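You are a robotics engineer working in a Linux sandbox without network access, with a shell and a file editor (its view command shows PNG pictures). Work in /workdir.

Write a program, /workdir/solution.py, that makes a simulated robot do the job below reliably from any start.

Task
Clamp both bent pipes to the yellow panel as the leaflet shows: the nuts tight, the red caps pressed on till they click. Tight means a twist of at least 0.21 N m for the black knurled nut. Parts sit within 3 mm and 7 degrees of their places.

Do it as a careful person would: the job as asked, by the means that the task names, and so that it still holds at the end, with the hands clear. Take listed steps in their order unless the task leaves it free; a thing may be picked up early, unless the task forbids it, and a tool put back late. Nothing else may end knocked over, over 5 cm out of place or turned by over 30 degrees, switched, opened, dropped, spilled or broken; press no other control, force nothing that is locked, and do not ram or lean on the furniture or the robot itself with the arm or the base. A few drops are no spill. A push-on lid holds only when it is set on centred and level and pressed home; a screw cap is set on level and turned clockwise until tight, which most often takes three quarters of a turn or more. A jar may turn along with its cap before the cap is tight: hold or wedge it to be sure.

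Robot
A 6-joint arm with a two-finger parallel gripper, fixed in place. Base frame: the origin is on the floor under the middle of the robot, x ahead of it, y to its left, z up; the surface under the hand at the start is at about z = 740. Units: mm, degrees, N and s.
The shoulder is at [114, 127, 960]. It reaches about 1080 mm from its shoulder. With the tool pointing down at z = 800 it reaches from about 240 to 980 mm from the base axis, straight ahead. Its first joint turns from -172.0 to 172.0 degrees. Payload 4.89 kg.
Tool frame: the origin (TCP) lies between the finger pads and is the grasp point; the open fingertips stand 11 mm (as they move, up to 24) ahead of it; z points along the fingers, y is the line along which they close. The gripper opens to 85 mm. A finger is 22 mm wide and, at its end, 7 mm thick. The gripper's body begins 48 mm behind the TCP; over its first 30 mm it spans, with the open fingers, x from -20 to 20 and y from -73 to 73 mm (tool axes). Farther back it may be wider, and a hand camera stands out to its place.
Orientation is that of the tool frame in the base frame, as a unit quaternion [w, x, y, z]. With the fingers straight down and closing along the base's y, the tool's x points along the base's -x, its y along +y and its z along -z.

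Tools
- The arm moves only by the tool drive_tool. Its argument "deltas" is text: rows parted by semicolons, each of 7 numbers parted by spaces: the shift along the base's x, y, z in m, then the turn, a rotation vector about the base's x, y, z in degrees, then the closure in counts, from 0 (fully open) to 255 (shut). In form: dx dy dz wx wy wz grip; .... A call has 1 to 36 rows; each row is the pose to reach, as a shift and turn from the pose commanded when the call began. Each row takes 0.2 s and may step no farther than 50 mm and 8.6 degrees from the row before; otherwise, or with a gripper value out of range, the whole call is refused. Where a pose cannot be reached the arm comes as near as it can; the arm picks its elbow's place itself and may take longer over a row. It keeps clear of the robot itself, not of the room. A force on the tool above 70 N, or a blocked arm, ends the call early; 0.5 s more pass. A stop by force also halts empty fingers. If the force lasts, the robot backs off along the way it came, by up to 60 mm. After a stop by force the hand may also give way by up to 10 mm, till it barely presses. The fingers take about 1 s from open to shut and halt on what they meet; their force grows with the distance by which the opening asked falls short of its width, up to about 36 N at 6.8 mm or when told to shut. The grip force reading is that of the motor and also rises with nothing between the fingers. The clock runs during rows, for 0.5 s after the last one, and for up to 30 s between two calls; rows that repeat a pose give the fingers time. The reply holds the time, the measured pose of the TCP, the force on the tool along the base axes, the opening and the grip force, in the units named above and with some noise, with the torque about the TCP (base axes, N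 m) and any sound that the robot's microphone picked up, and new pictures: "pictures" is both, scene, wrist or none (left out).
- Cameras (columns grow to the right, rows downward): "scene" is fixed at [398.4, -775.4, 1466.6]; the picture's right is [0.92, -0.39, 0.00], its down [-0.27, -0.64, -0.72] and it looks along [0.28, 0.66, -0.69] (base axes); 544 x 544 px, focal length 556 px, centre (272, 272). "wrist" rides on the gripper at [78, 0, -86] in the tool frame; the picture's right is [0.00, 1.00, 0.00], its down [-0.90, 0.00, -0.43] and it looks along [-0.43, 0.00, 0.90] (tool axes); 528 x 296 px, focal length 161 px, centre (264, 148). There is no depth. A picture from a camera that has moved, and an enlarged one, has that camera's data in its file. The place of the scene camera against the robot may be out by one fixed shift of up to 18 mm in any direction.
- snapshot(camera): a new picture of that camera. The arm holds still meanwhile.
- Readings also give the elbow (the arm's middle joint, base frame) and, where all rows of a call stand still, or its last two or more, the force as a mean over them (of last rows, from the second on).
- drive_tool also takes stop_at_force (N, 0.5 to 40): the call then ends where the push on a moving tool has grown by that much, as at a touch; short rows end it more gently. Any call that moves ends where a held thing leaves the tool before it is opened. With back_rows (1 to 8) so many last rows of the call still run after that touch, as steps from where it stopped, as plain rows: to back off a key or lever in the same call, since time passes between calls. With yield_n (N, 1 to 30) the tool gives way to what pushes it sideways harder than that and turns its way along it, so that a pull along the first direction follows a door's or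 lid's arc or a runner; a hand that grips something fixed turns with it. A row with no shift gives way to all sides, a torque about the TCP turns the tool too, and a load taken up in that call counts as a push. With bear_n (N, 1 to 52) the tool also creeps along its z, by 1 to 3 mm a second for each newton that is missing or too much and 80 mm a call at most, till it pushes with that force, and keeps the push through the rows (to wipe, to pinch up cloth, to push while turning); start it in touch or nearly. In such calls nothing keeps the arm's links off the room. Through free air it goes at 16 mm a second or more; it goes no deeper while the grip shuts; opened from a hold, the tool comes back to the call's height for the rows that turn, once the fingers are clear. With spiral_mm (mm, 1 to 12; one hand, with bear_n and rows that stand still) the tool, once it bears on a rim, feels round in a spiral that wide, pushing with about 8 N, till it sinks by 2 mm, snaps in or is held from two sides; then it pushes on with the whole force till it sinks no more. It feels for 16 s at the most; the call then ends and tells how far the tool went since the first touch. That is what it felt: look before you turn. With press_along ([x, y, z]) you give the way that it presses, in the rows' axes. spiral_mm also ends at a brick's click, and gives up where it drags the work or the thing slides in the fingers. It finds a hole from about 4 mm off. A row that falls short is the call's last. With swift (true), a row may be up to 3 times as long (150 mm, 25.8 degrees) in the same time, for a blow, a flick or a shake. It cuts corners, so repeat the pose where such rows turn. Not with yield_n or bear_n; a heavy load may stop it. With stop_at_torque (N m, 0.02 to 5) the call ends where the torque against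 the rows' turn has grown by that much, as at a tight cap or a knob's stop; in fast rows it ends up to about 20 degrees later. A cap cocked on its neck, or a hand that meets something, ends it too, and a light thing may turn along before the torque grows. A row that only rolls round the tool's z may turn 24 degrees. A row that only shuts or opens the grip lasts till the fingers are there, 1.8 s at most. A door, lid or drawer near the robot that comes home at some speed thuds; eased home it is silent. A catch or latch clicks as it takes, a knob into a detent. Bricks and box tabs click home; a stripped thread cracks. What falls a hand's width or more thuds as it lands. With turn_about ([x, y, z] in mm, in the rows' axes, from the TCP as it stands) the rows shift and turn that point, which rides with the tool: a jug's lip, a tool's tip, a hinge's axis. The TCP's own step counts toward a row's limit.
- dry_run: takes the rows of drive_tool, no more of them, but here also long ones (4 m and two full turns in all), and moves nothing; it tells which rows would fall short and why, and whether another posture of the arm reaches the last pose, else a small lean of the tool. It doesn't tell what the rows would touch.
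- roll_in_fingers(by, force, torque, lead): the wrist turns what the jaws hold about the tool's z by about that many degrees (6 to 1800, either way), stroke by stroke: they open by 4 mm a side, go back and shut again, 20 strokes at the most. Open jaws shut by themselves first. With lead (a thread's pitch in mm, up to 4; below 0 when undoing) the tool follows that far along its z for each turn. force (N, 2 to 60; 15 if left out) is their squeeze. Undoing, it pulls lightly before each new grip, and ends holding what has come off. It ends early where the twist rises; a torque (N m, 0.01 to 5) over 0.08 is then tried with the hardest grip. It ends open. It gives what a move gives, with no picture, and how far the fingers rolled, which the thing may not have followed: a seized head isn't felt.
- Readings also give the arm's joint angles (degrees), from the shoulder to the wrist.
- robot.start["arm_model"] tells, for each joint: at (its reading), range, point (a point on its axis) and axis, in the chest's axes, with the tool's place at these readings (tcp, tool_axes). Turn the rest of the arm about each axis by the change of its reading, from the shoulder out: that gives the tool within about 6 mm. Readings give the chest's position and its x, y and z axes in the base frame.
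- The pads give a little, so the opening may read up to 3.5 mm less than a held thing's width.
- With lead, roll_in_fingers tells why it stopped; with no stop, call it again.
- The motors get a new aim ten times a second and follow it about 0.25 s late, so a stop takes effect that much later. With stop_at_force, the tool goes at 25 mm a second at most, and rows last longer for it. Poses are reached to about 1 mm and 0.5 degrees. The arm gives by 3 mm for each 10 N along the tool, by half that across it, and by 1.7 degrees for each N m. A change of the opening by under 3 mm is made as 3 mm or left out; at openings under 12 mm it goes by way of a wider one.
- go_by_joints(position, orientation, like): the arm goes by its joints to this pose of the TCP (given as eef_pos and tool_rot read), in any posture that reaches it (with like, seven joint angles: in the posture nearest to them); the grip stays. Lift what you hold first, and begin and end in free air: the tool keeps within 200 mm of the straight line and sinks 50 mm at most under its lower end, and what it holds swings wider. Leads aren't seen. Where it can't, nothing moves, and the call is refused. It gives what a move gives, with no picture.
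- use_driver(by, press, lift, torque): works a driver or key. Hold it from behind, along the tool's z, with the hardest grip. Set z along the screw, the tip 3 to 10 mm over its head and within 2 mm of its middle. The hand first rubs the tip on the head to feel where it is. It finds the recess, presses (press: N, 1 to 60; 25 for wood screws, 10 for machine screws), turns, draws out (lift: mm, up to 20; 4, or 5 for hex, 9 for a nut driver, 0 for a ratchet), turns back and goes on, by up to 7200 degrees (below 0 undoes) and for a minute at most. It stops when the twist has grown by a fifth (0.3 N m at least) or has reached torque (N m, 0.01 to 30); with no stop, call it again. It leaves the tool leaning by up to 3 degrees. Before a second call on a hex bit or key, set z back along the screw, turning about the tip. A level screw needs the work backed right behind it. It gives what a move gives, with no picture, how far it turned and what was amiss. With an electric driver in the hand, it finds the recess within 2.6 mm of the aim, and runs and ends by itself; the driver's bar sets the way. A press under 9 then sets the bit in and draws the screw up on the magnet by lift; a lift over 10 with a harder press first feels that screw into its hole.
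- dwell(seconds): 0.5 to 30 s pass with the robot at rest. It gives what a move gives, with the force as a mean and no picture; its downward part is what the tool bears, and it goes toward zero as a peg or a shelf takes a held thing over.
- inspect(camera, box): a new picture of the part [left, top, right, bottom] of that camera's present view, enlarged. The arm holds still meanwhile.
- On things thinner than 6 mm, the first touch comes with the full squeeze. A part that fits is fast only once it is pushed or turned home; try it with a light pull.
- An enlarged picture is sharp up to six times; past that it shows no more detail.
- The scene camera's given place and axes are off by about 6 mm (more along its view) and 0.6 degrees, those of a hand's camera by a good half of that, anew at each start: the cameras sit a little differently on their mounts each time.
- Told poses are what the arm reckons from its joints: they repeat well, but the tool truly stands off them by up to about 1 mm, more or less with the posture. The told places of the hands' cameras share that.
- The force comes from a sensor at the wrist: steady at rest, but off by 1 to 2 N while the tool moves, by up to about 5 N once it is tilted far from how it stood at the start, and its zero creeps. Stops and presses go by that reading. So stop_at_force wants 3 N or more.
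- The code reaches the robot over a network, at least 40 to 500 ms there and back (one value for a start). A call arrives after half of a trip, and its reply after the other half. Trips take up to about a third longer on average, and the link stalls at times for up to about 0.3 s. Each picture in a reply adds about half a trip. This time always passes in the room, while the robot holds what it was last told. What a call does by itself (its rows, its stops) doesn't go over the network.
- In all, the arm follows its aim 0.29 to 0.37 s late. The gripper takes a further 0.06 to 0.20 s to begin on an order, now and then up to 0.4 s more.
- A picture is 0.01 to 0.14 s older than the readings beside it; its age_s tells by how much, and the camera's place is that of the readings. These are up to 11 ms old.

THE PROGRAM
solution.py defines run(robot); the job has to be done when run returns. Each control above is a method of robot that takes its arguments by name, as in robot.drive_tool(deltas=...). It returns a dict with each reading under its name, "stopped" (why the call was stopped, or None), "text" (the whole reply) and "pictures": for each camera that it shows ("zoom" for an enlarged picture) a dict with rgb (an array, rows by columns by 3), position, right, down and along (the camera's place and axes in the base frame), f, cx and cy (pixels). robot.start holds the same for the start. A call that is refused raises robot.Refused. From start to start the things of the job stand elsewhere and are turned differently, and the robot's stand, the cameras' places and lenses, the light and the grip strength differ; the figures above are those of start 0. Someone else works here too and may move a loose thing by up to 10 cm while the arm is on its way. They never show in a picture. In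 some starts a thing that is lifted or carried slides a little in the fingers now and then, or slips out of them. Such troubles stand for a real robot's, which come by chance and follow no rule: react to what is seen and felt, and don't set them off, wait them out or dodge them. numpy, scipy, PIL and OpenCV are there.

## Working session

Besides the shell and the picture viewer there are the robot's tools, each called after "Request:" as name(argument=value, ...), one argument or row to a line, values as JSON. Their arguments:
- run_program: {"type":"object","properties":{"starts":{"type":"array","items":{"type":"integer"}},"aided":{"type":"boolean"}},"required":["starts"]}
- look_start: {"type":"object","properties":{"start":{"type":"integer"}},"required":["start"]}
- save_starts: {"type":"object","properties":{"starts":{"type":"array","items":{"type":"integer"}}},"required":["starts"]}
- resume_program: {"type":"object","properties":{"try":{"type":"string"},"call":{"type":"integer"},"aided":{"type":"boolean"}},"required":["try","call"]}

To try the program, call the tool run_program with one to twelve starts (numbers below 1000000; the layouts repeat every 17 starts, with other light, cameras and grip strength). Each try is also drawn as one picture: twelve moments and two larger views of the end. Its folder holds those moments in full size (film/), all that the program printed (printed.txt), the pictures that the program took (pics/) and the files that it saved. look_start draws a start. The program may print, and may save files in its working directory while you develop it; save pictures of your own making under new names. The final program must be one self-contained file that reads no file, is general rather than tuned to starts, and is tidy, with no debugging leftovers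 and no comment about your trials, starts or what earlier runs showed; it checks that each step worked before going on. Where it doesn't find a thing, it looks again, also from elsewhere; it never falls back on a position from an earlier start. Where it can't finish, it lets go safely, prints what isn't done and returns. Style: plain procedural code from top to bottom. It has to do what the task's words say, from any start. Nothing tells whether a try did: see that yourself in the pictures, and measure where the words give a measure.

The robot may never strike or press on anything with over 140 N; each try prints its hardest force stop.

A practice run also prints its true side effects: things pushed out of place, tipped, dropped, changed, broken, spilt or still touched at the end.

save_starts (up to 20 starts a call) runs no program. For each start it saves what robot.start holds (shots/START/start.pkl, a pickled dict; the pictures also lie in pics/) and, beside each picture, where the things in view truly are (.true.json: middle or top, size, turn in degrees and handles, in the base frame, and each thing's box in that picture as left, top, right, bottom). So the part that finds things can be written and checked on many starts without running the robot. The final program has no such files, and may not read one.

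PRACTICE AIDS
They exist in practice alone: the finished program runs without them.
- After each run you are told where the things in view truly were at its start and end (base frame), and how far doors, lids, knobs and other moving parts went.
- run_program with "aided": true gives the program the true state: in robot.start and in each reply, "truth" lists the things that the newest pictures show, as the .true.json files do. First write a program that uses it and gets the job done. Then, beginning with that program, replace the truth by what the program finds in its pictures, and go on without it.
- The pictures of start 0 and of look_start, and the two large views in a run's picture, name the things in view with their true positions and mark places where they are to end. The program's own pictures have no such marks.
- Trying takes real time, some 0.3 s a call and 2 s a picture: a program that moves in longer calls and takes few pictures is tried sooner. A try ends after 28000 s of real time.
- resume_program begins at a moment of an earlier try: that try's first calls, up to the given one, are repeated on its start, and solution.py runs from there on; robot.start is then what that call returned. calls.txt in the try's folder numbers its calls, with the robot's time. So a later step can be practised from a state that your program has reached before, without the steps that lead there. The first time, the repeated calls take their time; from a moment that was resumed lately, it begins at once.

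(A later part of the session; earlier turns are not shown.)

```bash
cd /workdir && cat src/c_find.py
```

```text
# ---------------------------------------------------------------- outlines of the things

def block_sides(size, eye):
    """The foot and the corners of those sides of a block that face the eye."""
    length, width, height = size
    edges = [np.zeros((0, 6))]
    for outward, half in [((length / 2, 0, 0), (0, width / 2, 0)), ((0, width / 2, 0), (length / 2, 0, 0))]:
        for middle in (np.array(outward), -np.array(outward)):
            if (eye - middle) @ middle > 0.15 * np.linalg.norm(eye) * np.linalg.norm(middle):
                edges.append(line(middle - half, middle + half, 8))
                edges += [line(foot, foot + (0, 0, height), 3, 0.25) for foot in (middle - half, middle + half)]
    return np.vstack(edges)


def round_sides(radius, foot, shoulder, eye):
    """The near half of a cylinder's foot, and its two flanks."""
    facing = eye[:2] / (np.linalg.norm(eye[:2]) + 1e-9)
    if np.linalg.norm(eye[:2]) < 0.2 * eye[2]:
        return np.zeros((0, 6))
    rim = ring(radius, foot)
    flank = radius * np.array([-facing[1], facing[0]])
    return np.vstack([rim[rim[:, :2] @ facing > 0.3 * radius]]
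                     + [line((*side, foot), (*side, shoulder), 4, 0.15) for side in (flank, -flank)])


def groove_edges():
    _, width, height = HALF_SIZE
    return np.vstack([line((x, -width / 2, height), (x, width / 2, height), 6)
                      for side in (-1, 1) for x in side * (GROOVE_OFFSET + np.array([-TUBE_RADIUS, TUBE_RADIUS]))])


def lower_outline(eye):
    length, width, height = HALF_SIZE
    top = rectangle(length, width, height, 12)
    on_land = np.abs(np.abs(top[:, 0]) - GROOVE_OFFSET) > TUBE_RADIUS + 1
    return np.vstack([top[on_land], groove_edges(), ring(4.35, height, 16), block_sides(HALF_SIZE, eye)])


def upper_outline(eye):
    sides = block_sides(HALF_SIZE, eye)
    on_land = (np.abs(np.abs(sides[:, 0]) - GROOVE_OFFSET) > TUBE_RADIUS + 1)
    return np.vstack([rectangle(*HALF_SIZE, 12), ring(4.35, HALF_SIZE[2], 16), sides[on_land]])


def plate_outline(eye):
    return np.vstack([rectangle(*PLATE_SIZE, 12), ring(4.5, PLATE_SIZE[2], 24)])


def nut_outline(eye):
    return np.vstack([ring(14.6, 13.5, 32), ring(4.9, NUT_SIZE[2], 24), round_sides(15.0, 3.5, 12.8, eye)])


def cap_outline(eye):
    return np.vstack([ring(9.2, 16.6), round_sides(9.9, 0.0, 16.0, eye)])


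def pipe_ends(kind):
    """The middles of a pipe's two mouths, in its own frame."""
    pipe = PIPES[kind]
    return np.array([(-pipe.length, side * pipe.half_width, END_HEIGHT) for side in (1, -1)])


def pipe_runs(kind):
    """The level part of a pipe's axis as three outlines: one leg, the bow, the other leg."""
    pipe = PIPES[kind]
    corner = ring(pipe.corner, 0.0, 48, -pipe.corner, pipe.half_width - pipe.corner)[1:12]
    leg = np.vstack([corner[5:], line((-pipe.corner, pipe.half_width, 0), (END_BEND - pipe.length, pipe.half_width, 0), 12)])
    bow = np.vstack([corner[:5], line((0, 0, 0), (0, pipe.half_width - pipe.corner, 0), 5)])
    mirror = np.array([1, -1, 1, 1, -1, 1])
    return [leg, np.vstack([bow, bow * mirror]), leg * mirror]


def tube_outline(kind, eye):
    """The edges of the band that looks like steel; the tube's lower flanks mirror what lies below."""
    axis = np.vstack(pipe_runs(kind)) + (0, 0, 1.7, 0, 0, 0)
    sideways = np.cross(axis[:, 3:], eye - axis[:, :3])
    sideways *= 0.84 * TUBE_RADIUS / np.linalg.norm(sideways, axis=1, keepdims=True)
    return np.vstack([np.hstack([axis[:, :3] + side * sideways, axis[:, 3:]]) for side in (1, -1)])


def mouth_outline(eye):
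    return np.vstack([ring(TUBE_RADIUS, 0.0), ring(5.85, 0.0)])


OUTLINES = {"lower": lower_outline, "upper": upper_outline, "plate": plate_outline,
            "nut": nut_outline, "cap": cap_outline}
FROM_ABOVE = np.array([0.0, 0.0, 1000.0])


def edge_strength(picture, edges, poses):
    """For each pose, how well edges of the picture lie along the outline (0 to 1)."""
    points = np.einsum("pij,ej->pei", poses[:, :3, :3], edges[:, :3]) + poses[:, None, :3, 3]
    pixels = project(picture, points)
    along = project(picture, points + 0.1 * np.einsum("pij,ej->pei", poses[:, :3, :3], edges[:, 3:])) - pixels
    along *= max(1.5, picture.f / 250) / (np.linalg.norm(along, axis=2, keepdims=True) + 1e-9)
    step = lambda way: np.linalg.norm(np.log((sample(picture.image, pixels + way) + 10)
                                             / (sample(picture.image, pixels - way) + 10)), axis=2)
    contrast = np.maximum(step(along[..., ::-1] * [1, -1]) - step(along), 0)
    return (contrast / (contrast + 0.2)).mean(1)


def grid_of(*ranges):
    return np.stack(np.meshgrid(*ranges, indexing="ij"), axis=-1).reshape(-1, len(ranges)).astype(float)


def search(picture, kind, guess, shift, turns):
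    """The best of the level poses round a guess, and how clear the part's top is there."""
    shifts = np.arange(-shift, shift + 0.1, 1.5)
    poses = guess @ nudges(grid_of(shifts, shifts, [0], [0], [0], [0] if kind in ROUND else turns))
    strength = edge_strength(picture, OUTLINES[kind](FROM_ABOVE), poses)
    return poses[strength.argmax()], strength.max()


def fit_standing(picture, kind, pose):
    return fit([picture], OUTLINES[kind], pose, (3, 3, 0, 0, 0, 0 if kind in ROUND else 5), (2.5, 1.5, 1, 0.7))


# ---------------------------------------------------------------- finding things on the table

def table_points(step, height):
    """A grid over the table, in the base frame."""
    xs, ys = (np.arange(low, high, step) for low, high in TABLE_EXTENT)
    points = carried(cell.panel, grid_of(xs, ys, [0])).reshape(len(xs), len(ys), 3)
    points[..., 2] = height
    return points


def tints(colours):
    """Brightness, warmth (red against blue) and greenness, all as logarithms."""
    red, green, blue = np.moveaxis(np.log(colours + 8), -1, 0)
    return (red + green + blue) / 3, red - blue, green - (red + blue) / 2


def top_view(picture, points):
    """The picture's tints at a grid of points, and which of these it shows."""
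    pixels = project(picture, points)
    shown = np.all((pixels > 2) & (pixels < np.array(picture.image.shape[1::-1]) - 2), axis=-1)
    return (*tints(sample(picture.image, pixels)), shown)


def disc(radius):
    return cv2.getStructuringElement(cv2.MORPH_ELLIPSE, (2 * radius + 1,) * 2)


def peaks(values, least, radius):
    return (values > least) & (values >= cv2.dilate(values, disc(radius)))


def on_bare_table(points):
    on_panel = np.all(np.abs(carried(inverse(cell.panel), points)[..., :2]) < np.array(PANEL_SIZE[:2]) / 2, axis=-1)
    behind, beside, _ = np.moveaxis(carried(inverse(cell.leaflet), points), -1, 0)
    return ~on_panel & ~((behind > 0) & (np.abs(beside) < LEAFLET_SIZE[0] / 2))


def part_spots(picture):
    """Places that may hold a part: dark holes, and red patches."""
    points = table_points(1.0, cell.table + 14)
    brightness, warmth, greenness, shown = top_view(picture, points)
    brightness = cv2.GaussianBlur(brightness, (0, 0), 1.0)
    darkest_round = cv2.erode(brightness, disc(8) - np.pad(disc(6), 2))
    holes = peaks(darkest_round - brightness, 0.08, 8)
    redness = cv2.GaussianBlur(np.clip(-greenness, 0, 0.15) * (warmth > 0.15), (0, 0), 5)
    shown &= on_bare_table(points)
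    return points[holes & shown], points[peaks(redness, 0.04, 9) & shown]


def distinct(things):
    """Of the sightings at one place, the clearest."""
    kept = []
    for thing in sorted(things, key=lambda thing: -thing.clarity):
        if all(apart(thing.pose, other.pose) > 18 for other in kept):
            kept.append(thing)
    return kept


def parts_in(picture):
    """The small parts that stand on the table in this picture."""
    found = []
    for spots, has_hole in zip(part_spots(picture), (True, False)):
        for spot in spots:
            guess = frame(spot[0], spot[1], cell.table)
            face = sample(picture.image, project(picture, carried(guess, ring(7.0, 14.0)[None, :, :3])))
            greenness = np.median(tints(face)[2])
            for kind in ["cap"] if not has_hole else ["upper"] if greenness > 0.1 else ["plate", "nut"]:
                pose, clarity = search(picture, kind, guess, 4.5, np.arange(0, 180, 5))
                if clarity < 0.45:
                    continue
                pose, _ = fit_standing(picture, kind, pose)
                grooves = edge_strength(picture, groove_edges(), pose[None])[0]
                kind = "lower" if kind == "upper" and grooves > 0.3 else kind
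                clarity = edge_strength(picture, OUTLINES[kind](FROM_ABOVE), pose[None])[0]
                whole = in_view(picture, carried(pose, OUTLINES[kind](FROM_ABOVE)[:, :3])).all()
                if clarity > 0.5 and whole:
                    found.append(SimpleNamespace(kind=kind, pose=pose, clarity=clarity))
    return distinct(found)


def best_match(values, shapes, turns, step):
    """Where on the table's grid all shapes (arrays of points) lie on high values; gives pose and score."""
    margin = int(260 / step)
    padded = np.pad(values, margin)
    rows, columns = values.shape
    best, top = None, -np.inf
    for turn in turns:
        means = []
        for shape in shapes:
            cells = np.round(carried(frame(yaw=turn), shape)[:, :2] / step).astype(int) + margin
            means.append(sum(padded[i:i + rows, j:j + columns] for i, j in cells) / len(cells))
        score = 0.7 * np.min(means, axis=0) + 0.3 * np.mean(means, axis=0)
        if score.max() > top:
            i, j = np.unravel_index(score.argmax(), score.shape)
            best, top = frame(TABLE_EXTENT[0][0] + step * i, TABLE_EXTENT[1][0] + step * j, 0, turn), score.max()
    return cell.panel @ best, top


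def warmth_picture(picture):
    """The picture by hue alone: bare steel stands out from the table, without its glints."""
    return SimpleNamespace(**{**vars(picture), "image": np.dstack([150 * tints(picture.image)[1]] * 3)})


def fit_tube(pictures, kind, pose, spread, reaches):
    return fit([warmth_picture(picture) for picture in pictures], lambda eye: tube_outline(kind, eye), pose, spread, reaches)


def pipes_in(pictures, kinds):
    """The pipes of these kinds that lie on the table in the pictures."""
    points = table_points(3.0, cell.table + TUBE_RADIUS + 2)
    narrow = np.zeros(points.shape[:2], np.float32)
    for picture in pictures:
        _, warmth, greenness, shown = top_view(picture, points)
        ground = cv2.morphologyEx(warmth, cv2.MORPH_OPEN, disc(4))
        steel = shown & (np.abs(greenness) < 0.12) & (ground < -0.03)
        narrow = np.maximum(narrow, steel * np.clip((warmth - ground) / (0.03 - 0.5 * ground), 0, 1))
    found = []
    for kind in kinds:
        shapes = [run[:, :3] for run in pipe_runs(kind)]
        pose, clarity = best_match(cv2.GaussianBlur(narrow, (0, 0), 1), shapes, range(0, 360, 3), 3.0)
        if clarity > 0.7:
            pose[2, 3] = cell.table + TUBE_RADIUS
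            pose, _ = fit_tube(pictures, kind, pose, (5, 5, 0, 0, 0, 3), (6, 4, 3, 2))
            found.append(SimpleNamespace(kind=kind, pose=pose, clarity=clarity))
    return found


def leaflet_in(pictures):
    """The pose of the leaflet's foot: a long white edge behind the panel, with bare table before it."""
    points = table_points(3.0, cell.table)
    pale, seen = np.zeros((2, *points.shape[:2]), np.float32)
    for picture in pictures:
        _, warmth, _, shown = top_view(picture, points)
        if shown.any():
            pale += shown * (warmth > 0.5 * np.percentile(warmth[shown], 30))
            seen += shown
    board = cv2.morphologyEx(pale / np.maximum(seen, 1), cv2.MORPH_OPEN, disc(4))
    board[:int((PANEL_SIZE[0] / 2 + 6 - TABLE_EXTENT[0][0]) / 3)] = 0
    foot = board - np.roll(board, 4, axis=0)
    half = LEAFLET_SIZE[0] / 2
    pose, _ = best_match(foot, [line((6, -half, 0), (6, half, 0), 60, 0)[:, :3]], range(-30, 31), 3.0)
    pose[2, 3] = cell.table
    return pose


def look_down_on(x, y, back):
    """A picture of the table round this place, taken from about so far before it."""
    target = np.array([x, y, cell.table])
    eye = target + (-back, 0, 340)
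    while True:
        lean = Rotation.align_vectors([target - eye], [(0.14, 0, -1)])[0].as_rotvec(degrees=True)
        pose = nudges([*eye, *lean]) @ POINTING_DOWN @ frame(*-CAMERA_IN_TOOL)
        if arm_posture(pose)[0] > 20:
            break
        eye[:2] *= 0.98
    move(pose)
    return as_picture(cell.robot.inspect(camera="wrist", box=ABOVE_FINGERS)["pictures"]["zoom"], "wrist")


def survey(offset=0.0):
    """Look the whole table over and note where the loose things lie."""
    set_opening(FULL_OPENING)
    places = [(-112, 0, 48), (-112, 400, 48), (122, 400, 132), (122, 0, 132), (122, -400, 132), (-112, -400, 48)]
    pictures = [look_down_on(*carried(cell.panel, (x + offset, y + offset, 0))[:2], back) for x, y, back in places]
    cell.leaflet = leaflet_in(pictures)
    pipes = [kind for kind in PIPES if all(thing.kind != kind for thing in cell.fitted)]
    cell.loose = distinct([part for picture in pictures for part in parts_in(picture)]) + pipes_in(pictures, pipes)
```

```bash
cd /workdir && cat src/d_plan.py src/e_hand.py; cat dev/dbg.py dev/build.py; cat solution.py
```

```text
# ---------------------------------------------------------------- room for the hand

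def balls(points, radius):
    return np.c_[points, np.full(len(points), radius)]


def top_grid(length, width, height, step=6.0):
    spread = lambda size: np.linspace(-size / 2, size / 2, int(size / step) + 2)
    return grid_of(spread(length), spread(width), [height])


def solid(kind):
    """Balls (x, y, z, radius) that cover a thing from above, in its own frame."""
    if kind in ROUND:
        diameter, _, height = SIZES[kind]
        return balls(np.vstack([ring(diameter / 2, height), ring(diameter / 4, height, 8)])[:, :3], 0.0)
    if kind in SIZES:
        return balls(top_grid(*SIZES[kind]), 0.0)
    axis = pipe_runs(kind)
    for x, y, top in pipe_ends(kind):
        axis += [line((x + END_BEND, y, 0), (x, y, END_BEND), 5, 0), line((x, y, 12), (x, y, top - TUBE_RADIUS), 8, 0)]
    mouths = [ring(TUBE_RADIUS, top, 12, x, y) for x, y, top in pipe_ends(kind)]
    return np.vstack([balls(np.vstack(axis)[:, :3], TUBE_RADIUS), balls(np.vstack(mouths)[:, :3], 0.0)])


def placed(pose, shape):
    return np.c_[carried(pose, shape[:, :3]), shape[:, 3]]


def obstacles(without=None):
    """Everything that stands on the table, as balls in the base frame."""
    board = cell.leaflet @ frame(pitch=-LEAFLET_SLOPE) @ frame(LEAFLET_SIZE[1] / 2)
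    shapes = [placed(board, balls(top_grid(*LEAFLET_SIZE[::-1], 0.0, 10.0), 6.0)),
              placed(cell.panel, balls(top_grid(*PANEL_SIZE[:2], 0.0), 0.0))]
    for x, y, turn in STUDS:
        fixed = np.vstack([balls(top_grid(*CHANNEL_SIZE), 0.0), balls(grid_of([0], [0], np.arange(STUD_TOP - 4, 0, -6)), 4.0)])
        shapes.append(placed(cell.panel @ frame(x, y, 0, turn), fixed))
    shapes += [placed(thing.pose, solid(thing.kind)) for thing in cell.loose + cell.fitted if thing is not without]
    return np.vstack(shapes)


def clearance(tool, width, around):
    """The least gap between the hand and these balls."""
    near = around[np.linalg.norm(around[:, :3] - tool[:3, 3], axis=1) < 260]
    points = carried(inverse(tool), near[:, :3])[:, None]
    boxes = hand_boxes(width)
    outside = np.maximum(boxes[:, 0] - points, points - boxes[:, 1])
    gaps = np.linalg.norm(np.maximum(outside, 0), axis=2) + np.minimum(outside.max(2), 0)
    return float(np.min(gaps - near[:, 3:], initial=100.0))


# ---------------------------------------------------------------- choosing a grip

def pinches(kind):
    """Where the fingers may take a thing: x, y, the height of the pads' middle and of the tips,
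    the turn of the hand, the width held, and a cost."""
    if kind in PIPES:
        return [(x, y, 45.0, PIPE_TIPS[kind], np.sign(y) * (45 + skew) + flip, 2 * TUBE_RADIUS, abs(skew) / 3 + flip_cost)
                for x, y, _ in pipe_ends(kind) for skew in (0, -12, 12) for flip, flip_cost in ((180, 0), (0, 3))]
    length, width, height = SIZES[kind]
    across, along = TIP_HEIGHTS[kind]
    if kind in ROUND:
        return [(0, 0, 0.6 * height, across, turn, width, 0) for turn in range(0, 360, 15)]
    return [(0, 0, 0.7 * height, tips, turn + flip, span, cost) for flip in (0, 180)
            for tips, turn, span, cost in ((across, 0, width, 0), (along, 90, length, 1))]


def grips(kind, lean):
    """The grips with the hand leaning this much about the line along which it closes."""
    found = []
    for x, y, middle, tips, turn, width, cost in pinches(kind):
        depth = (middle - tips - 11 * abs(np.sin(np.radians(lean)))) / np.cos(np.radians(lean))
        pose = frame(x, y, middle, turn, lean) @ frame(z=tip_length(width) - depth) @ POINTING_DOWN
        found.append(SimpleNamespace(pose=pose, width=width, cost=cost))
    return found


def tool_cost(tool, width, around):
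    """How awkward the hand stands at this pose; infinite where it cannot stand or rise from there."""
    if not (within_reach(tool) and within_reach(hovering(tool))):
        return np.inf
    gap = clearance(tool, width, around)
    return np.inf if gap < 0.5 else 40 / gap + abs(arm_posture(tool)[1]) / 45


def hovering(tool, height=HOVER_HEIGHT):
    """This tool pose, at the height at which it passes over everything."""
    return raised(tool, cell.table + height - tool[2, 3])


def alike(kind, pose):
    """The poses in which a thing looks the same."""
    turns = [0] if kind in PIPES else range(0, 360, 15 if kind in ROUND else 180)
    return [pose @ frame(yaw=turn) for turn in turns]


def plans_for(thing, target, lean):
    """Ways to take a thing and bring it to the target, each with its cost."""
    around = obstacles(without=thing)
    options = [(grip.cost + tool_cost(thing.pose @ grip.pose, grip.width + FINGER_PLAY, around), grip)
               for way in {lean, -lean} for grip in grips(thing.kind, way)]
    options = sorted((option for option in options if np.isfinite(option[0])), key=lambda option: option[0])
    return [SimpleNamespace(thing=thing, grip=grip, goal=goal,
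                            cost=cost + tool_cost(goal @ grip.pose, grip.width + RELEASE_PLAY, around))
            for cost, grip in options[:3 if thing.kind in ROUND else None] for goal in alike(thing.kind, target)]


def best_plan(things, target, leans):
    """The handiest plan for any of these things, with the least lean; None if there is none."""
    for lean in leans:
        plans = [plan for thing in things for plan in plans_for(thing, target, lean) if np.isfinite(plan.cost)]
        if plans:
            return min(plans, key=lambda plan: plan.cost)
    return None


def seat(kind, index=0):
    """Where a thing belongs on the panel."""
    axis = CHANNEL_FLOOR + HALF_SIZE[2] + HALF_GAP / 2
    if kind in PIPES:
        return cell.panel @ frame(STUDS[2][0] + (GROOVE_OFFSET if kind == "outer" else -GROOVE_OFFSET), 0, axis)
    if kind == "cap":
        pipe = list(PIPES)[index // 2]
        return seat(pipe) @ frame(*pipe_ends(pipe)[index % 2] - (0, 0, CAP_DEPTH))
    top = axis + HALF_GAP / 2 + HALF_SIZE[2] + PLATE_SHEET
    heights = {"lower": CHANNEL_FLOOR, "upper": axis + HALF_GAP / 2, "plate": top - PLATE_SIZE[2], "nut": top}
    x, y, turn = STUDS[index]
    return cell.panel @ frame(x, y, heights[kind], turn)


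# ---------------------------------------------------------------- taking and setting down

def travel(goal, sweep=0.0):
    """Pass over the things to the goal, keeping the hand and what sweeps round it off the leaflet."""
    limit = cell.panel[0, 3] + PANEL_SIZE[0] / 2 - sweep
    for end in (tool_pose(), goal):
        if end[0, 3] > limit + 5 and (sweep or apart(tool_pose(), goal) > 60):
            move(frame(limit - end[0, 3]) @ end, 35.0)
    move(goal, 35.0)


def rise(height=HOVER_HEIGHT):
    if tool_pose()[2, 3] < cell.table + height - 2:
        move(hovering(tool_pose(), height), 25.0)


def around_it(kind, pose, margin):
    """The corners of a box round a small part."""
    reach = SIZES[kind][0] / 2 + margin
    return pose[:3, 3] + grid_of((-reach, reach), (-reach, reach), (0, SIZES[kind][2]))


def look_closely(thing, grip):
    """Measure a loose thing from above; false if it is no longer there."""
    if thing.kind in PIPES:
        return look_at_pipe(thing, grip)
    picture = close_up(around_it(thing.kind, thing.pose, 10))
    pose, _ = search(picture, thing.kind, thing.pose, 7.5, np.arange(-12, 13, 3))
    pose, support = fit_standing(picture, thing.kind, pose)
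    clarity = edge_strength(picture, visible_outline(picture, OUTLINES[thing.kind], pose), pose[None])[0]
    note("look", thing.kind, clarity, support, (inverse(thing.pose) @ pose)[:2, 3], picture=(picture, OUTLINES[thing.kind], pose))
    thing.pose = pose
    return clarity > 0.45


def see_mouth(guess, height_spread=0.0):
    """The middle of the pipe's mouth that lies near this point, or None."""
    picture = close_up(guess + grid_of((-20, 20), (-20, 20), [0]))
    shifts = np.arange(-9, 9.1, 0.75)
    poses = frame(*guess) @ nudges(grid_of(shifts, shifts, [-height_spread, 0, height_spread], [0], [0], [0]))
    best = poses[edge_strength(picture, mouth_outline(FROM_ABOVE), poses).argmax()]
    pose, support = fit([picture], mouth_outline, best, (3, 3, height_spread, 0, 0, 0), (1, 0.6, 0.4, 0.3))
    note("mouth", support, pose[:3, 3] - guess, picture=(picture, mouth_outline, pose))
    return pose[:3, 3] if support > 0.6 else None


def measure_pipe(kind, guess, height_spread=0.0):
    """A pipe's pose from its two mouths, each seen from straight above; None if they are not there."""
    mouths = []
    for end in carried(guess, pipe_ends(kind)):
        travel(viewpoint(end[0], end[1], cell.table + HOVER_HEIGHT - CAMERA_IN_TOOL[2]))
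        mouths.append(see_mouth(end, height_spread))
        if mouths[-1] is None:
            return None
    across, middle = mouths[0] - mouths[1], np.mean(mouths, axis=0)
    if abs(np.linalg.norm(across) - 2 * PIPES[kind].half_width) > 3:
        return None
    yaw, roll = np.degrees([np.arctan2(-across[0], across[1]), np.arcsin(across[2] / np.linalg.norm(across))])
    pitch = np.degrees((middle[2] - guess[2, 3] - END_HEIGHT) / PIPES[kind].length)
    return frame(*middle, yaw, pitch, roll) @ frame(PIPES[kind].length, 0, -END_HEIGHT)


def look_at_pipe(pipe, grip):
    end = carried(pipe.pose, min(pipe_ends(pipe.kind), key=lambda end: np.linalg.norm(end - grip.pose[:3, 3])))
    mouth = see_mouth(end)
    return mouth is not None and np.linalg.norm(mouth - end) < 2


def holding(grip):
    return abs(opening() - grip.width) < 3.6


def take(plan):
    """Pick the thing up and lift it; false if that did not work."""
    thing, grip = plan.thing, plan.grip
    set_opening(FULL_OPENING)
    travel(hovering(thing.pose @ grip.pose))
    if not look_closely(thing, grip):
        return False
    set_opening(grip.width + FINGER_PLAY)
    grasp = thing.pose @ grip.pose
    move(raised(grasp, 45), 25.0)
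    if feel(grasp, 5):
        note("blocked", tool_pose()[2, 3] - grasp[2, 3])
        rise()
        return False
    set_opening(grip.width - 5 if thing.kind == "cap" else 0)
    note("gripped", opening(), cell.reading["grasp_force"], cell.reading["ft_force"])
    if not holding(grip):
        set_opening(grip.width + FINGER_PLAY)
        rise()
        return False
    cell.loose = [other for other in cell.loose if other is not thing]
    grip.held = inverse(tool_pose()) @ thing.pose
    rise(carrying_height(thing.kind))
    return holding(grip)


def carrying_height(kind):
    return HOVER_HEIGHT + (45 if kind in PIPES else 0)


def measure_in_hand(kind, grip):
    """See how the thing sits in the fingers now; false if it cannot be made out there."""
    tool = tool_pose()
    pose = tool @ grip.held
    if kind in PIPES:
        picture = snapshot()
        pivot = inverse(pose) @ tool @ frame(z=5)
        outline = lambda eye: moved_outline(inverse(pivot), tube_outline(kind, carried(pivot, eye)))
        found, support = fit([warmth_picture(picture)], outline, pose @ pivot, (2, 0.5, 2, 3, 3, 3), (14, 10, 7, 5, 3, 2))
    else:
        picture = close_up(around_it(kind, pose, 6))
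        pivot = inverse(pose) @ tool @ frame(z=tip_length(grip.width) - 5)
        outline = lambda eye: moved_outline(inverse(pivot), OUTLINES[kind](carried(pivot, eye)))
        found, support = fit([picture], outline, pose @ pivot, (1.5, 0.5, 0.5, 0.2, 1, 0.2), (2, 1.5, 1, 0.6, 0.4))
    change = inverse(pose @ pivot) @ found
    note("in hand", kind, support, change[:3, 3], turn_between(np.eye(4), change), picture=(picture, outline, found))
    grip.held = inverse(tool) @ found @ inverse(pivot)
    return support > 0.25


def moved_outline(pose, edges):
    return np.hstack([carried(pose, edges[:, :3]), edges[:, 3:] @ pose[:3, :3].T])


def bring(plan, gap):
    """Hold the thing this far above its goal, as the hand camera sees it."""
    kind, grip = plan.thing.kind, plan.grip
    above = raised(plan.goal, gap)
    travel(hovering(above @ inverse(grip.held), carrying_height(kind)), 220.0 if kind in PIPES else 0.0)
    move(above @ inverse(grip.held), 20.0)
    if not (holding(grip) and measure_in_hand(kind, grip)):
        return False
    move(above @ inverse(grip.held))
    return True


def height_above(goal, grip):
    return (tool_pose() @ grip.held)[2, 3] - goal[2, 3]


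def let_go(grip):
    set_opening(grip.width + RELEASE_PLAY)
    rise()
import sys,time,pickle; sys.path.insert(0,'/workdir/dev')
import numpy as np, cv2
np.set_printoptions(precision=2,suppress=True,linewidth=200)
def install(sol):
    cell=sol.cell; count=[0]
    def fmt(a):
        if isinstance(a,(float,np.floating)): return '%.2f'%a
        return str(a)
    def note(*a,picture=None):
        tag=''
        if picture is not None:
            p,outline,pose=picture; count[0]+=1; tag='[n%03d]'%count[0]
            im=np.clip(p.image,0,255).astype(np.uint8).copy()
            if outline is not None:
                E=sol.visible_outline(p,outline,pose)
                for u,v in sol.project(p,sol.carried(pose,E[:,:3])): cv2.circle(im,(int((u-.5)*16),int((v-.5)*16)),13,(255,0,255),-1,cv2.LINE_AA,4)
            cv2.imwrite('n%03d_%s.jpg'%(count[0],'_'.join(str(x) for x in a[:2] if isinstance(x,str)).replace(' ','')),im[...,::-1])
            q=sol.SimpleNamespace(**vars(p)); q.image=p.image.astype(np.float16)
            pickle.dump(dict(p=q,pose=pose,mounts=cell.mounts,args=a),open('n%03d.pkl'%count[0],'wb'))
        print('%6.1f'%cell.reading['t'],*[fmt(x) for x in a],tag,flush=True)
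    sol.note=note
    return note
def save(sol,name):
    d={k:v for k,v in vars(sol.cell).items() if k not in('robot',)}
    pickle.dump(d,open(name+'.state','wb')); print('STATE',name,'t=%.1f'%sol.cell.reading['t'])
def load(sol,robot,path):
    vars(sol.cell).update(pickle.load(open(path,'rb'))); sol.cell.robot=robot
import glob,sys
s=''.join(open(f).read() for f in sorted(glob.glob('/workdir/src/[a-z]_*.py')))
open('/workdir/dev/sol.py','w').write(s)
if len(sys.argv)>1: open('/workdir/solution.py','w').write(s)
import sys,pickle; sys.path.insert(0,'/workdir/dev')
import sol,dbg
from sol import *
note=dbg.install(sol)
def rel(a,b):
    d=inverse(a)@b; return d[:3,3],turn_between(np.eye(4),d)
def meas(kind):
    g=seat(kind); M=[]
    set_opening(85)
    for end in carried(g,pipe_ends(kind)):
        travel(viewpoint(end[0],end[1],cell.table+231)); sol.note=lambda *a,**k:0; M.append(see_mouth(end,4)-end); sol.note=note
    note('   MOUTHS',kind,*M)
def run(robot):
    dbg.load(sol,robot,'/workdir/runs/014_start0/lower2.state')
    for kind in ('outer','inner'):
        t=[x for x in cell.loose if x.kind==kind][0]
        t.pose=measure_pipe(kind,t.pose)
        pl=best_plan([t],seat(kind),(0,8,16,24,32))
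        take(pl); held=pl.grip.held.copy(); T=pl.goal@inverse(held)
        travel(hovering(raised(T,22),carrying_height(kind)),220); move(raised(T,22),20)
        move(raised(T,10)); note('air',*rel(frame(*T[:3,3]),frame(*tool_pose()[:3,3])),cell.reading['ft_force'])
        feel(raised(T,-4),5); note('down',tool_pose()[:3,3]-T[:3,3],turn_between(T,tool_pose()),cell.reading['ft_force'])
        for r,z in ((2.5,1),(2.5,0),(2,-1),(1.5,-1.5),(0.8,-1.5)):
            for a in (0,90,180,270):
                send([frame(r*np.cos(np.radians(a)),r*np.sin(np.radians(a)),z)@T]*2)
                note('w',r,z,a,tool_pose()[:3,3]-T[:3,3],cell.reading['ft_force'],cell.reading['ft_torque'][2])
        send([frame(z=-1)@T]*2); note('end',tool_pose()[:3,3]-T[:3,3],turn_between(T,tool_pose()),cell.reading['ft_force'])
        let_go(pl.grip); meas(kind)
        t.pose=pl.goal; cell.fitted.append(t); dbg.save(sol,kind)
    meas('outer')
```

View /workdir/start0/pics/000_scene.png

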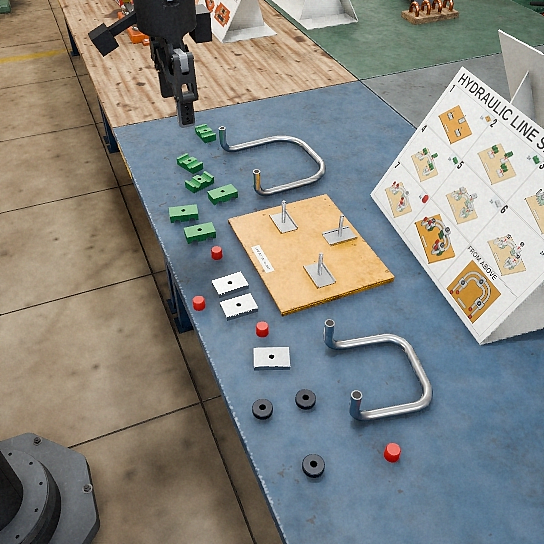

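```bash
cd /workdir && ls start0 start0/pics runs | head -80; ls runs/024_start0 | head -50; cat runs/024_start0/printed.txt | tail -60
```

```text
runs:
001_start0
003_start0
004_start0
005_start0
006_start0
006_start2
006_start6
007_start0
007_start1
007_start2
007_start3
007_start4
007_start5
007_start6
007_start7
007_start8
008_start10
008_start11
008_start12
008_start13
008_start14
008_start15
008_start16
008_start9
009_start0
010_start0
011_start17
011_start18
011_start19
011_start20
011_start21
011_start22
011_start23
011_start24
011_start25
012_start26
012_start27
012_start28
012_start29
012_start30
012_start31
012_start32
012_start33
013_start0
014_start0
015_start0
016_start0
017_start0
018_start0
019_start0
020_start0
021_start0
022_start0
023_start0
024_start0
025_start0

start0:
pics

start0/pics:
000_scene.json
000_scene.png
000_wrist.json
000_wrist.png
calls.txt
film
film.png
n001.pkl
n001_look_nut.jpg
n002.pkl
n002_inhand_nut.jpg
n003.pkl
n003_plate.jpg
n004.pkl
n004_look_nut.jpg
n005.pkl
n005_inhand_nut.jpg
n006.pkl
n006_plate.jpg
n007.pkl
n007_look_nut.jpg
n008.pkl
n008_inhand_nut.jpg
n009.pkl
n009_plate.jpg
nut0.state
nut1.state
nut2.state
pics
printed.txt
solution.py
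 392.2 look nut 0.72 0.64 [ 1.22 -1.19] [n001]
 399.7 gripped 30.10 35.70 [-0.3, 0.5, 0.0] 
 407.4 in hand nut 0.65 [-0.61  0.29  0.46] [0.01 1.53 0.  ] [n002]
 410.3 down True 5.06 [0.3, 1.0, 1.2] [-0.16, -0.04, 0.02] 
 479.5 rolled 1050.00 7 None None 2.25 
 543.9 rolled 900.00 6 None None -1.35 
 580.4 rolled 226.00 4 the twist at the wrist rose to the torque asked for None -1.84 
 583.9 plate 0.65 [-0.31 -0.64 -1.51] [n003]
 589.2    MOUTHS outer [2.17 0.87 6.87] [2.72 1.11 6.92] 
 594.3    MOUTHS inner [2.36 0.67 4.91] [2.43 0.6  4.97] 
STATE nut2 t=594.3
 598.5 look nut 0.75 0.68 [-0.28 -1.39] [n004]
 605.6 gripped 29.70 35.80 [0.0, 0.8, 0.8] 
 613.0 in hand nut 0.68 [-1.12  0.48  0.53] [-0.02  1.27  0.  ] [n005]
 615.9 down True 5.19 [0.6, 1.0, 1.3] [-0.19, 0.05, 0.02] 
 681.5 rolled 1050.00 7 None None 1.77 
 708.4 rolled 140.00 3 the twist at the wrist rose to the torque asked for None 0.88 
 711.6 plate 0.46 [-0.17 -0.49  0.26] [n006]
 719.1    MOUTHS outer [1.15 0.48 5.76] [2.24 0.45 5.05] 
 724.2    MOUTHS inner [2.19 0.48 5.41] [2.54 0.67 5.19] 
STATE nut0 t=724.2
 728.5 look nut 0.72 0.73 [ 1.63 -1.33] [n007]
 735.7 gripped 29.70 35.30 [0.4, 0.3, 0.7] 
 742.4 in hand nut 0.68 [-0.55 -0.07 -0.24] [ 0.01  0.79 -0.  ] [n008]
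 745.3 down True 5.85 [0.1, 0.7, 0.3] [-0.09, -0.01, 0.02] 
 812.2 rolled 860.00 8 None None 3.15 
 862.0 rolled 207.00 5 the twist at the wrist rose to the torque asked for None 2.85 
 865.2 plate 0.56 [-0.23  0.96  1.41] [n009]
 871.1    MOUTHS outer [ 0.33 -0.29  4.61] [ 1.52 -0.55  3.49] 
 876.2    MOUTHS inner [1.55 0.   5.08] [2.   0.1  3.91] 
STATE nut1 t=876.2
```

```bash
cd /workdir && cat runs/025_start0/printed.txt | cut -c1-200; ls shots | head -40; ls shots/0 shots/0/pics; cat shots/0/pics/000_scene.true.json | head -c 5000
```

```text
 141.1 mouth 1.00 [-0.83 -0.18  0.  ] [n001]
 143.6 mouth 1.00 [ 0.33 -0.06  0.  ] [n002]
 146.9 mouth 1.00 [ 0.17 -0.09  0.  ] [n003]
 154.3 gripped 15.00 35.80 [0.6, -0.1, -0.1] 
 165.9 air [ 0.14  0.41 10.5 ] [0. 0. 0.] [0.3, 1.3, -3.1] 
 167.4 down [0.04 0.01 2.5 ] [-0.7  -0.42  0.07] [-0.1, 0.4, 0.2] 
 168.5 w 2.50 1 0 [2.84 0.21 2.1 ] [-0.1, 0.6, -0.1] -0.09 
 169.6 w 2.50 1 90 [0.44 1.71 2.2 ] [1.5, -0.7, 4.4] -0.07 
 170.7 w 2.50 1 180 [-2.26  1.11  1.8 ] [2.3, 1.7, 6.7] 0.09 
 171.8 w 2.50 1 270 [ 0.04 -2.89  0.7 ] [-0.3, 2.1, 6.4] 0.05 
 172.9 w 2.50 0 0 [ 1.84 -0.29 -1.  ] [-1.1, -0.2, 2.9] -0.11 
 174.0 w 2.50 0 90 [1.04 1.71 1.6 ] [0.2, -2.7, 6.6] -0.18 
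 175.1 w 2.50 0 180 [-1.96  0.51  1.1 ] [3.6, -0.1, 7.8] 0.03 
 176.2 w 2.50 0 270 [-1.36 -1.09 -0.1 ] [-1.3, 3.0, 8.2] -0.07 
 177.3 w 2 -1 0 [ 2.04 -1.19 -1.8 ] [-2.1, 1.3, 6.1] -0.02 
 178.4 w 2 -1 90 [1.34 0.31 0.8 ] [2.0, -2.9, 9.2] -0.14 
 179.5 w 2 -1 180 [-0.56  0.81  0.5 ] [2.9, -1.4, 12.5] -0.03 
 180.6 w 2 -1 270 [-1.06  0.21  0.  ] [-0.7, 5.0, 15.1] 0.02 
 181.7 w 1.50 -1.50 0 [ 0.34 -1.39 -2.8 ] [-2.6, 1.5, 13.0] -0.03 
 182.8 w 1.50 -1.50 90 [ 0.64 -0.19 -2.7 ] [-0.9, -3.2, 10.5] -0.17 
 183.9 w 1.50 -1.50 180 [-1.06  0.51 -1.7 ] [1.8, -2.2, 8.5] -0.22 
 185.0 w 1.50 -1.50 270 [-1.06  0.21 -1.7 ] [-0.4, 0.9, 10.9] -0.19 
 186.1 w 0.80 -1.50 0 [ 0.44  0.11 -0.8 ] [-4.5, 2.4, 12.9] -0.18 
 187.2 w 0.80 -1.50 90 [ 0.34  0.11 -1.1 ] [-2.1, 1.7, 12.7] -0.16 
 188.3 w 0.80 -1.50 180 [ 0.14  0.01 -1.2 ] [0.2, -0.4, 12.0] -0.12 
 189.4 w 0.80 -1.50 270 [ 0.34 -0.09 -0.9 ] [-0.9, 3.1, 13.4] -0.05 
 190.6 end [ 0.24 -0.19 -0.9 ] [ 0.3  -0.13 -0.19] [0.9, 2.2, 14.6] 
 200.0    MOUTHS outer [0.44 1.43 7.47] [5.21 1.64 7.68] 
STATE outer t=200.0
 202.2 mouth 1.00 [ 0.43 -0.32  0.  ] [n004]
 204.2 mouth 1.00 [-0.17 -0.29  0.  ] [n005]
 207.7 mouth 1.00 [ 0.26 -0.09  0.  ] [n006]
 215.4 gripped 14.70 35.20 [0.1, 0.8, 0.5] 
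 226.8 air [ 0.07  0.4  10.6 ] [0. 0. 0.] [0.2, 0.4, -1.8] 
 228.3 down [ 0.07 -0.7   0.4 ] [ 0.37 -0.05 -0.16] [0.4, 1.2, -1.0] 
 229.4 w 2.50 1 0 [2.47 0.3  1.9 ] [-0.5, 0.6, 0.5] 0.04 
 230.6 w 2.50 1 90 [0.27 2.2  2.9 ] [1.2, -0.5, 4.7] -0.04 
 231.7 w 2.50 1 180 [-2.43  0.8   0.4 ] [1.5, 1.7, 4.1] 0.05 
 232.8 w 2.50 1 270 [-0.63 -2.4   1.1 ] [-0.8, 2.0, 4.0] 0.14 
 233.9 w 2.50 0 0 [ 2.57 -0.9   0.  ] [-1.0, -0.6, 5.6] 0.03 
 235.0 w 2.50 0 90 [0.87 1.5  2.  ] [1.8, -2.7, 8.4] -0.12 
 236.1 w 2.50 0 180 [-1.23  1.4   1.7 ] [2.5, 1.8, 10.5] 0.01 
 237.2 w 2.50 0 270 [-1.33 -2.3  -1.7 ] [1.0, 1.0, 8.1] -0.03 
 238.3 w 2 -1 0 [ 0.47 -1.7  -0.5 ] [-2.6, -2.7, 10.2] 0.11 
 239.4 w 2 -1 90 [0.77 1.1  1.1 ] [-1.1, -4.0, 14.6] 0.13 
 240.5 w 2 -1 180 [-0.03  1.1   0.5 ] [1.6, -1.1, 16.2] 0.00 
 241.6 w 2 -1 270 [0.17 0.2  0.  ] [0.9, 4.4, 18.6] 0.01 
 242.7 w 1.50 -1.50 0 [ 0.17 -0.6  -0.5 ] [-2.8, 2.4, 21.8] 0.04 
 243.8 w 1.50 -1.50 90 [ 0.17 -0.5  -0.8 ] [-3.8, -2.3, 23.5] 0.04 
 244.9 w 1.50 -1.50 180 [-0.53 -0.6  -1.5 ] [-0.1, -3.6, 21.6] -0.04 
 246.0 w 1.50 -1.50 270 [-0.33 -0.6  -1.5 ] [0.0, -0.1, 23.4] -0.08 
 247.1 w 0.80 -1.50 0 [ 0.27 -0.4  -1.2 ] [-2.5, -2.0, 24.7] -0.04 
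 248.2 w 0.80 -1.50 90 [-0.03 -0.2  -1.5 ] [-2.4, -5.3, 23.1] 0.02 
 249.3 w 0.80 -1.50 180 [-0.63  0.7  -2.7 ] [-0.9, -2.7, 22.1] 0.02 
 250.4 w 0.80 -1.50 270 [-0.13  0.7  -2.3 ] [-0.4, -0.2, 19.8] 0.01 
 251.5 end [-0.03  0.6  -2.  ] [ 0.21  0.14 -0.01] [0.9, 1.9, 17.6] 
 263.1    MOUTHS inner [-5.19  0.84  1.11] [-1.5   1.15  1.35] 
STATE inner t=263.1
 268.6    MOUTHS outer [0.14 1.23 7.38] [5.26 1.53 7.37] 
0
1
10
11
12
13
14
15
16
2
3
4
5
6
7
8
9
shots/0:
pics
start.pkl

shots/0/pics:
000_scene.json
000_scene.png
000_wrist.json
000_wrist.pngcat: shots/0/pics/000_scene.true.json: No such file or directory
```

```bash
cd /workdir && for r in 019 020 021 022 023; do echo "=== $r"; grep -v "mouth 1.00\|mouth 0.9" runs/${r}_start0/printed.txt | cut -c1-170; done
```

```text
=== 019
 143.7 table [-0.11  1.19  0.  ] [ 0.   -0.    0.43] 
 154.4 gripped 15.00 36.30 [0.0, 0.4, 0.1] 
True
 164.7 in hand outer 0.86 [0.24 0.   0.57] [-1.47 -0.2  -0.01] [n004]
 167.8 down True [1.45 0.83 5.73] [-0.54 -0.48  0.36] [-0.3, 0.0, -0.7] [0.0, -0.01, -0.02] 
 170.0 down True [ 0.55 -0.35  4.82] [-0.57 -0.12 -0.  ] [0.4, 0.4, -0.3] [-0.15, -0.03, 0.0] 
 179.4 panel [-0.08  1.65  0.01] [0.19 0.83 0.36] [0.22 0.28 2.97 1.42 0.29 2.34] 
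STATE outer t=179.4
 183.5 table [ 0.16 -1.26  0.  ] [-0.   -0.   -0.48] 
 194.8 gripped 14.70 36.00 [-0.7, 1.1, 0.4] 
True
 205.0 in hand inner 0.55 [-1.09 -0.15 -0.12] [0.5  1.97 1.09] [n010]
 208.0 down True [-0.38  1.13  2.44] [ 0.21 -0.09  0.29] [-0.1, 0.3, -1.4] [-0.2, 0.11, -0.01] 
 210.0 down True [-0.87  0.87  1.82] [0.04 0.11 0.29] [0.1, 0.2, -0.5] [-0.06, 0.07, 0.0] 
 218.8 panel [-1.83  0.85  0.01] [0.42 0.88 0.37] [-1.31 -0.41  2.4  -0.47 -0.4   1.45] 
STATE inner t=218.8
 223.0 look upper 0.85 1.00 [0.07 0.49] [n013]
 230.9 gripped 56.00 35.20 [0.3, 0.6, 0.0] 
 237.8 in hand upper 0.96 [-0.19  0.19  0.19] [0.01 0.15 0.01] [n014]
 241.5 down True 5.82 [0.6, 0.2, 0.8] [-0.05, 0.01, -0.01] 
 242.8 down True 5.32 [0.2, 0.6, 1.7] [-0.11, 0.04, 0.0] 
 247.3 check upper 0.64 [-0.32  0.15  2.99] [ 0.    0.   -1.03] [n015]
STATE upper0 t=247.3
 251.7 look upper 0.78 1.00 [ 0.08 -0.03] [n016]
 259.4 gripped 56.00 35.10 [0.4, -0.2, 0.3] 
 266.5 in hand upper 0.96 [-0.12  0.43 -0.07] [ 0.05  0.06 -0.06] [n017]
 270.3 down True 5.17 [0.4, 0.6, 0.8] [-0.06, 0.05, 0.0] 
 271.6 down True 5.48 [0.3, 0.9, 2.0] [-0.1, 0.07, 0.01] 
 275.9 check upper 0.66 [0.11 0.1  6.12] [0.   0.   1.75] [n018]
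STATE upper1 t=275.9
 279.6 look upper 0.81 1.00 [0.06 0.13] [n019]
 286.7 gripped 30.10 35.60 [0.5, 0.8, 0.8] 
 293.2 in hand upper 0.98 [-0.25  0.05  0.18] [ 0.01 -0.38 -0.03] [n020]
 296.9 down True 6.62 [1.1, 0.2, 1.9] [-0.05, 0.05, 0.01] 
 298.3 down True 6.02 [0.3, 0.7, 1.7] [-0.11, 0.04, 0.0] 
 303.6 check upper 0.69 [0.08 0.47 6.39] [ 0.    0.   -0.24] [n021]
STATE upper2 t=303.6
 307.5 look plate 0.90 1.00 [0.02 0.13] [n022]
 315.3 gripped 56.00 35.00 [0.7, 1.0, 0.5] 
 322.2 in hand plate 0.98 [-0.34  0.12 -0.25] [ 0.01  0.03 -0.03] [n023]
 325.5 down True 5.15 [0.6, 0.1, -0.3] [-0.16, 0.01, 0.02] 
 326.8 down True 4.25 [1.4, 0.2, 1.0] [-0.16, 0.06, 0.02] 
 331.3 check plate 0.69 [-0.11 -0.12  1.74] [ 0.    0.   -1.02] [n024]
STATE plate0 t=331.3
 335.7 look plate 0.91 1.00 [ 0.3  -0.54] [n025]
 343.6 gripped 56.00 35.30 [0.8, 1.2, 0.3] 
 350.9 in hand plate 0.72 [-0.34  0.19 -0.14] [ 0.02  1.1  -0.02] [n026]
 354.1 down True 8.05 [0.5, 1.2, 0.3] [-0.12, 0.07, 0.01] 
 355.4 down True 7.35 [0.5, 1.0, 1.0] [-0.07, 0.01, 0.0] 
 359.5 check plate 0.64 [0.2  0.52 4.52] [ 0.    0.   -0.04] [n027]
STATE plate1 t=359.5
 362.9 look plate 0.92 1.00 [ 0.33 -0.04] [n028]
 370.4 gripped 36.00 35.60 [0.4, 1.2, 1.1] 
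 376.9 in hand plate 0.88 [-0.54  0.06 -0.48] [ 0.07 -0.98 -0.14] [n029]
 380.3 down True 5.67 [-0.4, 1.0, 2.2] [-0.11, -0.01, 0.01] 
 381.8 down True 4.88 [0.3, 0.6, 2.9] [-0.15, -0.03, 0.0] 
 386.3 check plate 0.64 [-1.64 -0.73  5.81] [ 0.    0.   -0.35] [n030]
STATE plate2 t=386.3
=== 020
Traceback (most recent call last):
  File "solution.py", line 15, in run
    side(0); side(2)
    ~~~~^^^
  File "solution.py", line 11, in side
    move(raised(cam,60)); move(cam)
    ~~~~^^^^^^^^^^^^^^^^
  File "/workdir/dev/sol.py", line 199, in move
    raise Failed("the arm does not reach its goal")
sol.Failed: the arm does not reach its goal
=== 021
 307.3 side 0 [n001]
 314.0 side 2 [n002]
 329.1 touch 0 3.80 
 331.4 bear 10 2.80 [-1.9, 0.7, 9.2] None None 
 333.7 bear 20 2.40 [-4.0, 2.5, 19.2] None None 
 336.0 bear 30 1.60 [-7.5, 2.5, 29.7] None None 
 338.3 bear 45 1.30 [-10.5, 7.1, 46.6] None None 

elbow: [323.1, -43.9, 1291.2]
joints allow a turn about the tool's z of: [0.0, -340.0]
chest position: [-1.3, 0.1, 959.9]
chest axes: [[1.0, 0.0, 0.0014], [0.0, 1.0, -0.0001], [-0.0014, 0.0001, 1.0]]
 354.2 touch 2 6.80 
 356.5 bear 10 6.10 [0.0, 2.4, 9.3] None None 
 358.8 bear 20 5.20 [0.3, 2.3, 19.5] None None 
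 361.1 bear 30 4.50 [2.9, 4.1, 30.0] None None 
 364.2 bear 45 3.70 [-4.8, 4.9, 45.6] None None 
elbow: [372.1, -79.0, 1237.1]
joints allow a turn about the tool's z of: [280.0, -70.0]
chest position: [-1.2, 0.2, 959.9]
chest axes: [[1.0, 0.0, 0.0014], [0.0, 1.0, -0.0002], [-0.0014, 0.0002, 1.0]]
Traceback (most recent call last):
  File "solution.py", line 24, in run
    rise()
    ~~~~^^
  File "/workdir/dev/sol.py", line 906, in rise
    move(hovering(tool_pose(), height), 25.0)
    ~~~~^^^^^^^^^^^^^^^^^^^^^^^^^^^^^^^^^^^^^
  File "/workdir/dev/sol.py", line 195, in move
    raise Failed(f"the arm was stopped on its way: {stopped}")
sol.Failed: the arm was stopped on its way: stopped in row 4: the held thing left the tool; the commanded pose is now the measured one
=== 022
 224.4    MOUTHS outer [0.19 0.25 2.78] [1.38 0.49 2.28] 
 233.0 press outer 2 10 0 3.20 3.00 3.00 [-1.6, 0.2, 10.1] [-1.6, 0.2, 10.1] None 
 242.5    MOUTHS outer [0.26 0.31 2.45] [1.86 0.01 1.74] 
 252.3 press outer 0 10 0 3.20 3.00 3.00 [-0.4, -0.1, 10.9] [-0.4, -0.1, 10.9] None 
 263.1    MOUTHS outer [0.19 0.08 2.34] [1.59 0.38 1.77] 
 273.2 press outer 1 10 0 2.70 2.60 2.60 [-2.2, 1.7, 10.9] [-2.2, 1.7, 10.9] None 
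 284.1    MOUTHS outer [-0.06 -0.4   2.78] [ 2.17 -0.09  2.41] 
 296.1 press outer 2 15 2 3.00 2.80 2.80 [-0.6, -0.2, 14.8] [-0.1, -0.2, 13.3] None 
 306.0    MOUTHS outer [-0.18 -0.39  2.07] [ 2.31 -0.57  1.27] 
 319.5 press outer 0 15 2 3.10 2.60 2.60 [-2.2, 1.9, 14.4] [-1.1, 0.7, 14.5] None 
 330.6    MOUTHS outer [ 0.15 -0.46  1.94] [ 2.23 -0.39  0.97] 
 344.1 press outer 1 15 2 2.10 1.70 1.60 [-1.0, 1.5, 13.5] [-1.7, 1.5, 15.7] None 
 355.2    MOUTHS outer [-0.17 -0.71  1.56] [ 2.17 -0.53  0.91] 
 360.3    MOUTHS inner [-2.03 -0.63  1.73] [-1.3  -0.24  0.69] 
 368.8 press inner 2 10 0 2.40 2.20 2.20 [-2.1, 2.0, 10.7] [-2.1, 2.0, 10.7] None 
 377.8    MOUTHS inner [-1.76 -0.4   1.37] [-1.08 -0.36  0.55] 
 387.8 press inner 0 10 0 2.40 2.00 2.00 [0.1, 0.6, 10.5] [0.1, 0.6, 10.5] None 
 398.2    MOUTHS inner [-1.57 -0.35  1.82] [-1.06 -0.38  0.57] 
 408.3 press inner 1 10 0 1.40 1.00 1.00 [-0.9, 3.7, 10.0] [-0.9, 3.7, 10.0] None 
 419.0    MOUTHS inner [-2.49 -0.78  1.03] [-1.11 -0.46  0.02] 
 430.8 press inner 2 15 2 2.60 1.60 1.30 [-1.5, 1.6, 14.8] [-0.2, 0.6, 15.1] None 
 440.0    MOUTHS inner [-2.08 -0.63  1.63] [-1.02 -0.36  0.63] 
 453.4 press inner 0 15 2 2.30 2.00 1.90 [-1.4, 2.9, 14.7] [-1.7, 0.7, 14.3] None 
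 464.1    MOUTHS inner [-2.2  -0.63  1.14] [-0.75 -0.62  0.13] 
 477.7 press inner 1 15 2 1.10 1.00 0.80 [-1.5, 2.6, 14.2] [1.1, 3.3, 16.0] None 
 488.3    MOUTHS inner [-2.27 -0.66  0.61] [-1.51 -0.67  0.33] 
 493.9    MOUTHS outer [-0.41 -0.99  1.07] [ 2.21 -0.54  1.03] 
STATE pressed t=493.9
=== 023
 147.8 look upper 0.84 1.00 [0.13 0.42] [n003]
 155.6 gripped 56.00 35.50 [0.3, 1.1, 3.0] 
 163.1 in hand upper 0.94 [-0.01 -0.01  0.22] [-0.11 -0.17  0.13] [n004]
56.0 True True
 167.1 d -4 -4.55 6.59 [-0.3, 0.7, 0.6] 
 170.9 d -3 -3.42 5.89 [0.0, 1.2, 0.6] 
 174.8 d -2 -2.11 4.59 [0.6, 0.5, 1.0] 
 178.7 d -1.50 -1.13 3.59 [0.6, 0.6, 0.8] 
 182.6 d -1 -1.18 2.88 [0.0, 1.2, 0.6] 
 186.7 d -0.60 -0.06 -0.12 [0.3, 0.5, 0.7] 
 191.0 d -0.30 -0.20 0.48 [0.5, 1.2, 0.4] 
 195.1 d 0 0.13 -0.32 [0.4, 0.7, 0.5] 
 199.1 d 0.30 0.69 1.48 [0.4, 0.5, 0.5] 
 203.2 d 0.60 0.84 1.98 [0.4, 0.7, 1.1] 
 207.2 d 1 0.83 1.38 [0.0, 0.5, 1.5] 
 211.1 d 1.50 1.59 3.08 [0.8, 0.8, 1.3] 
 215.1 d 2 1.75 3.28 [0.9, 0.5, 1.2] 
 219.0 d 3 3.15 4.38 [0.4, 0.2, 1.4] 
 222.9 d 4 3.78 4.78 [1.0, 0.1, 1.1] 
 228.8 f 3 -0.01 -0.92 [-0.9, 1.1, 3.6] [-0.22, 0.0, -0.01] 
 230.4 f 6 -0.07 -0.92 [-1.9, 1.4, 6.0] [-0.22, -0.06, 0.01] 
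 232.2 f 10 -0.02 -1.02 [-2.6, 1.7, 9.4] [-0.31, -0.07, -0.03] 
 233.9 f 15 -0.29 -0.92 [-0.2, 2.3, 16.3] [-0.23, -0.02, 0.01] 
 235.6 f 20 -0.24 -1.02 [1.2, 2.7, 16.5] [-0.3, 0.25, -0.01] 
 237.3 f 25 -0.25 -1.22 [-5.0, 3.0, 26.5] [-0.45, 0.22, -0.07] 
 239.0 f 3 0.19 -0.92 [1.9, 0.4, 2.3] [-0.17, 0.09, 0.01] 
 240.3 up 1.50 [0.7, 1.1, -0.6] 
 241.6 up 3.00 [0.5, 0.5, -0.7] 
 242.9 up 4.50 [0.5, 0.6, -0.6] 
 244.2 up 6.00 [0.2, 0.6, -0.3] 
 245.5 up 7.50 [0.7, 0.5, 0.2] 
```

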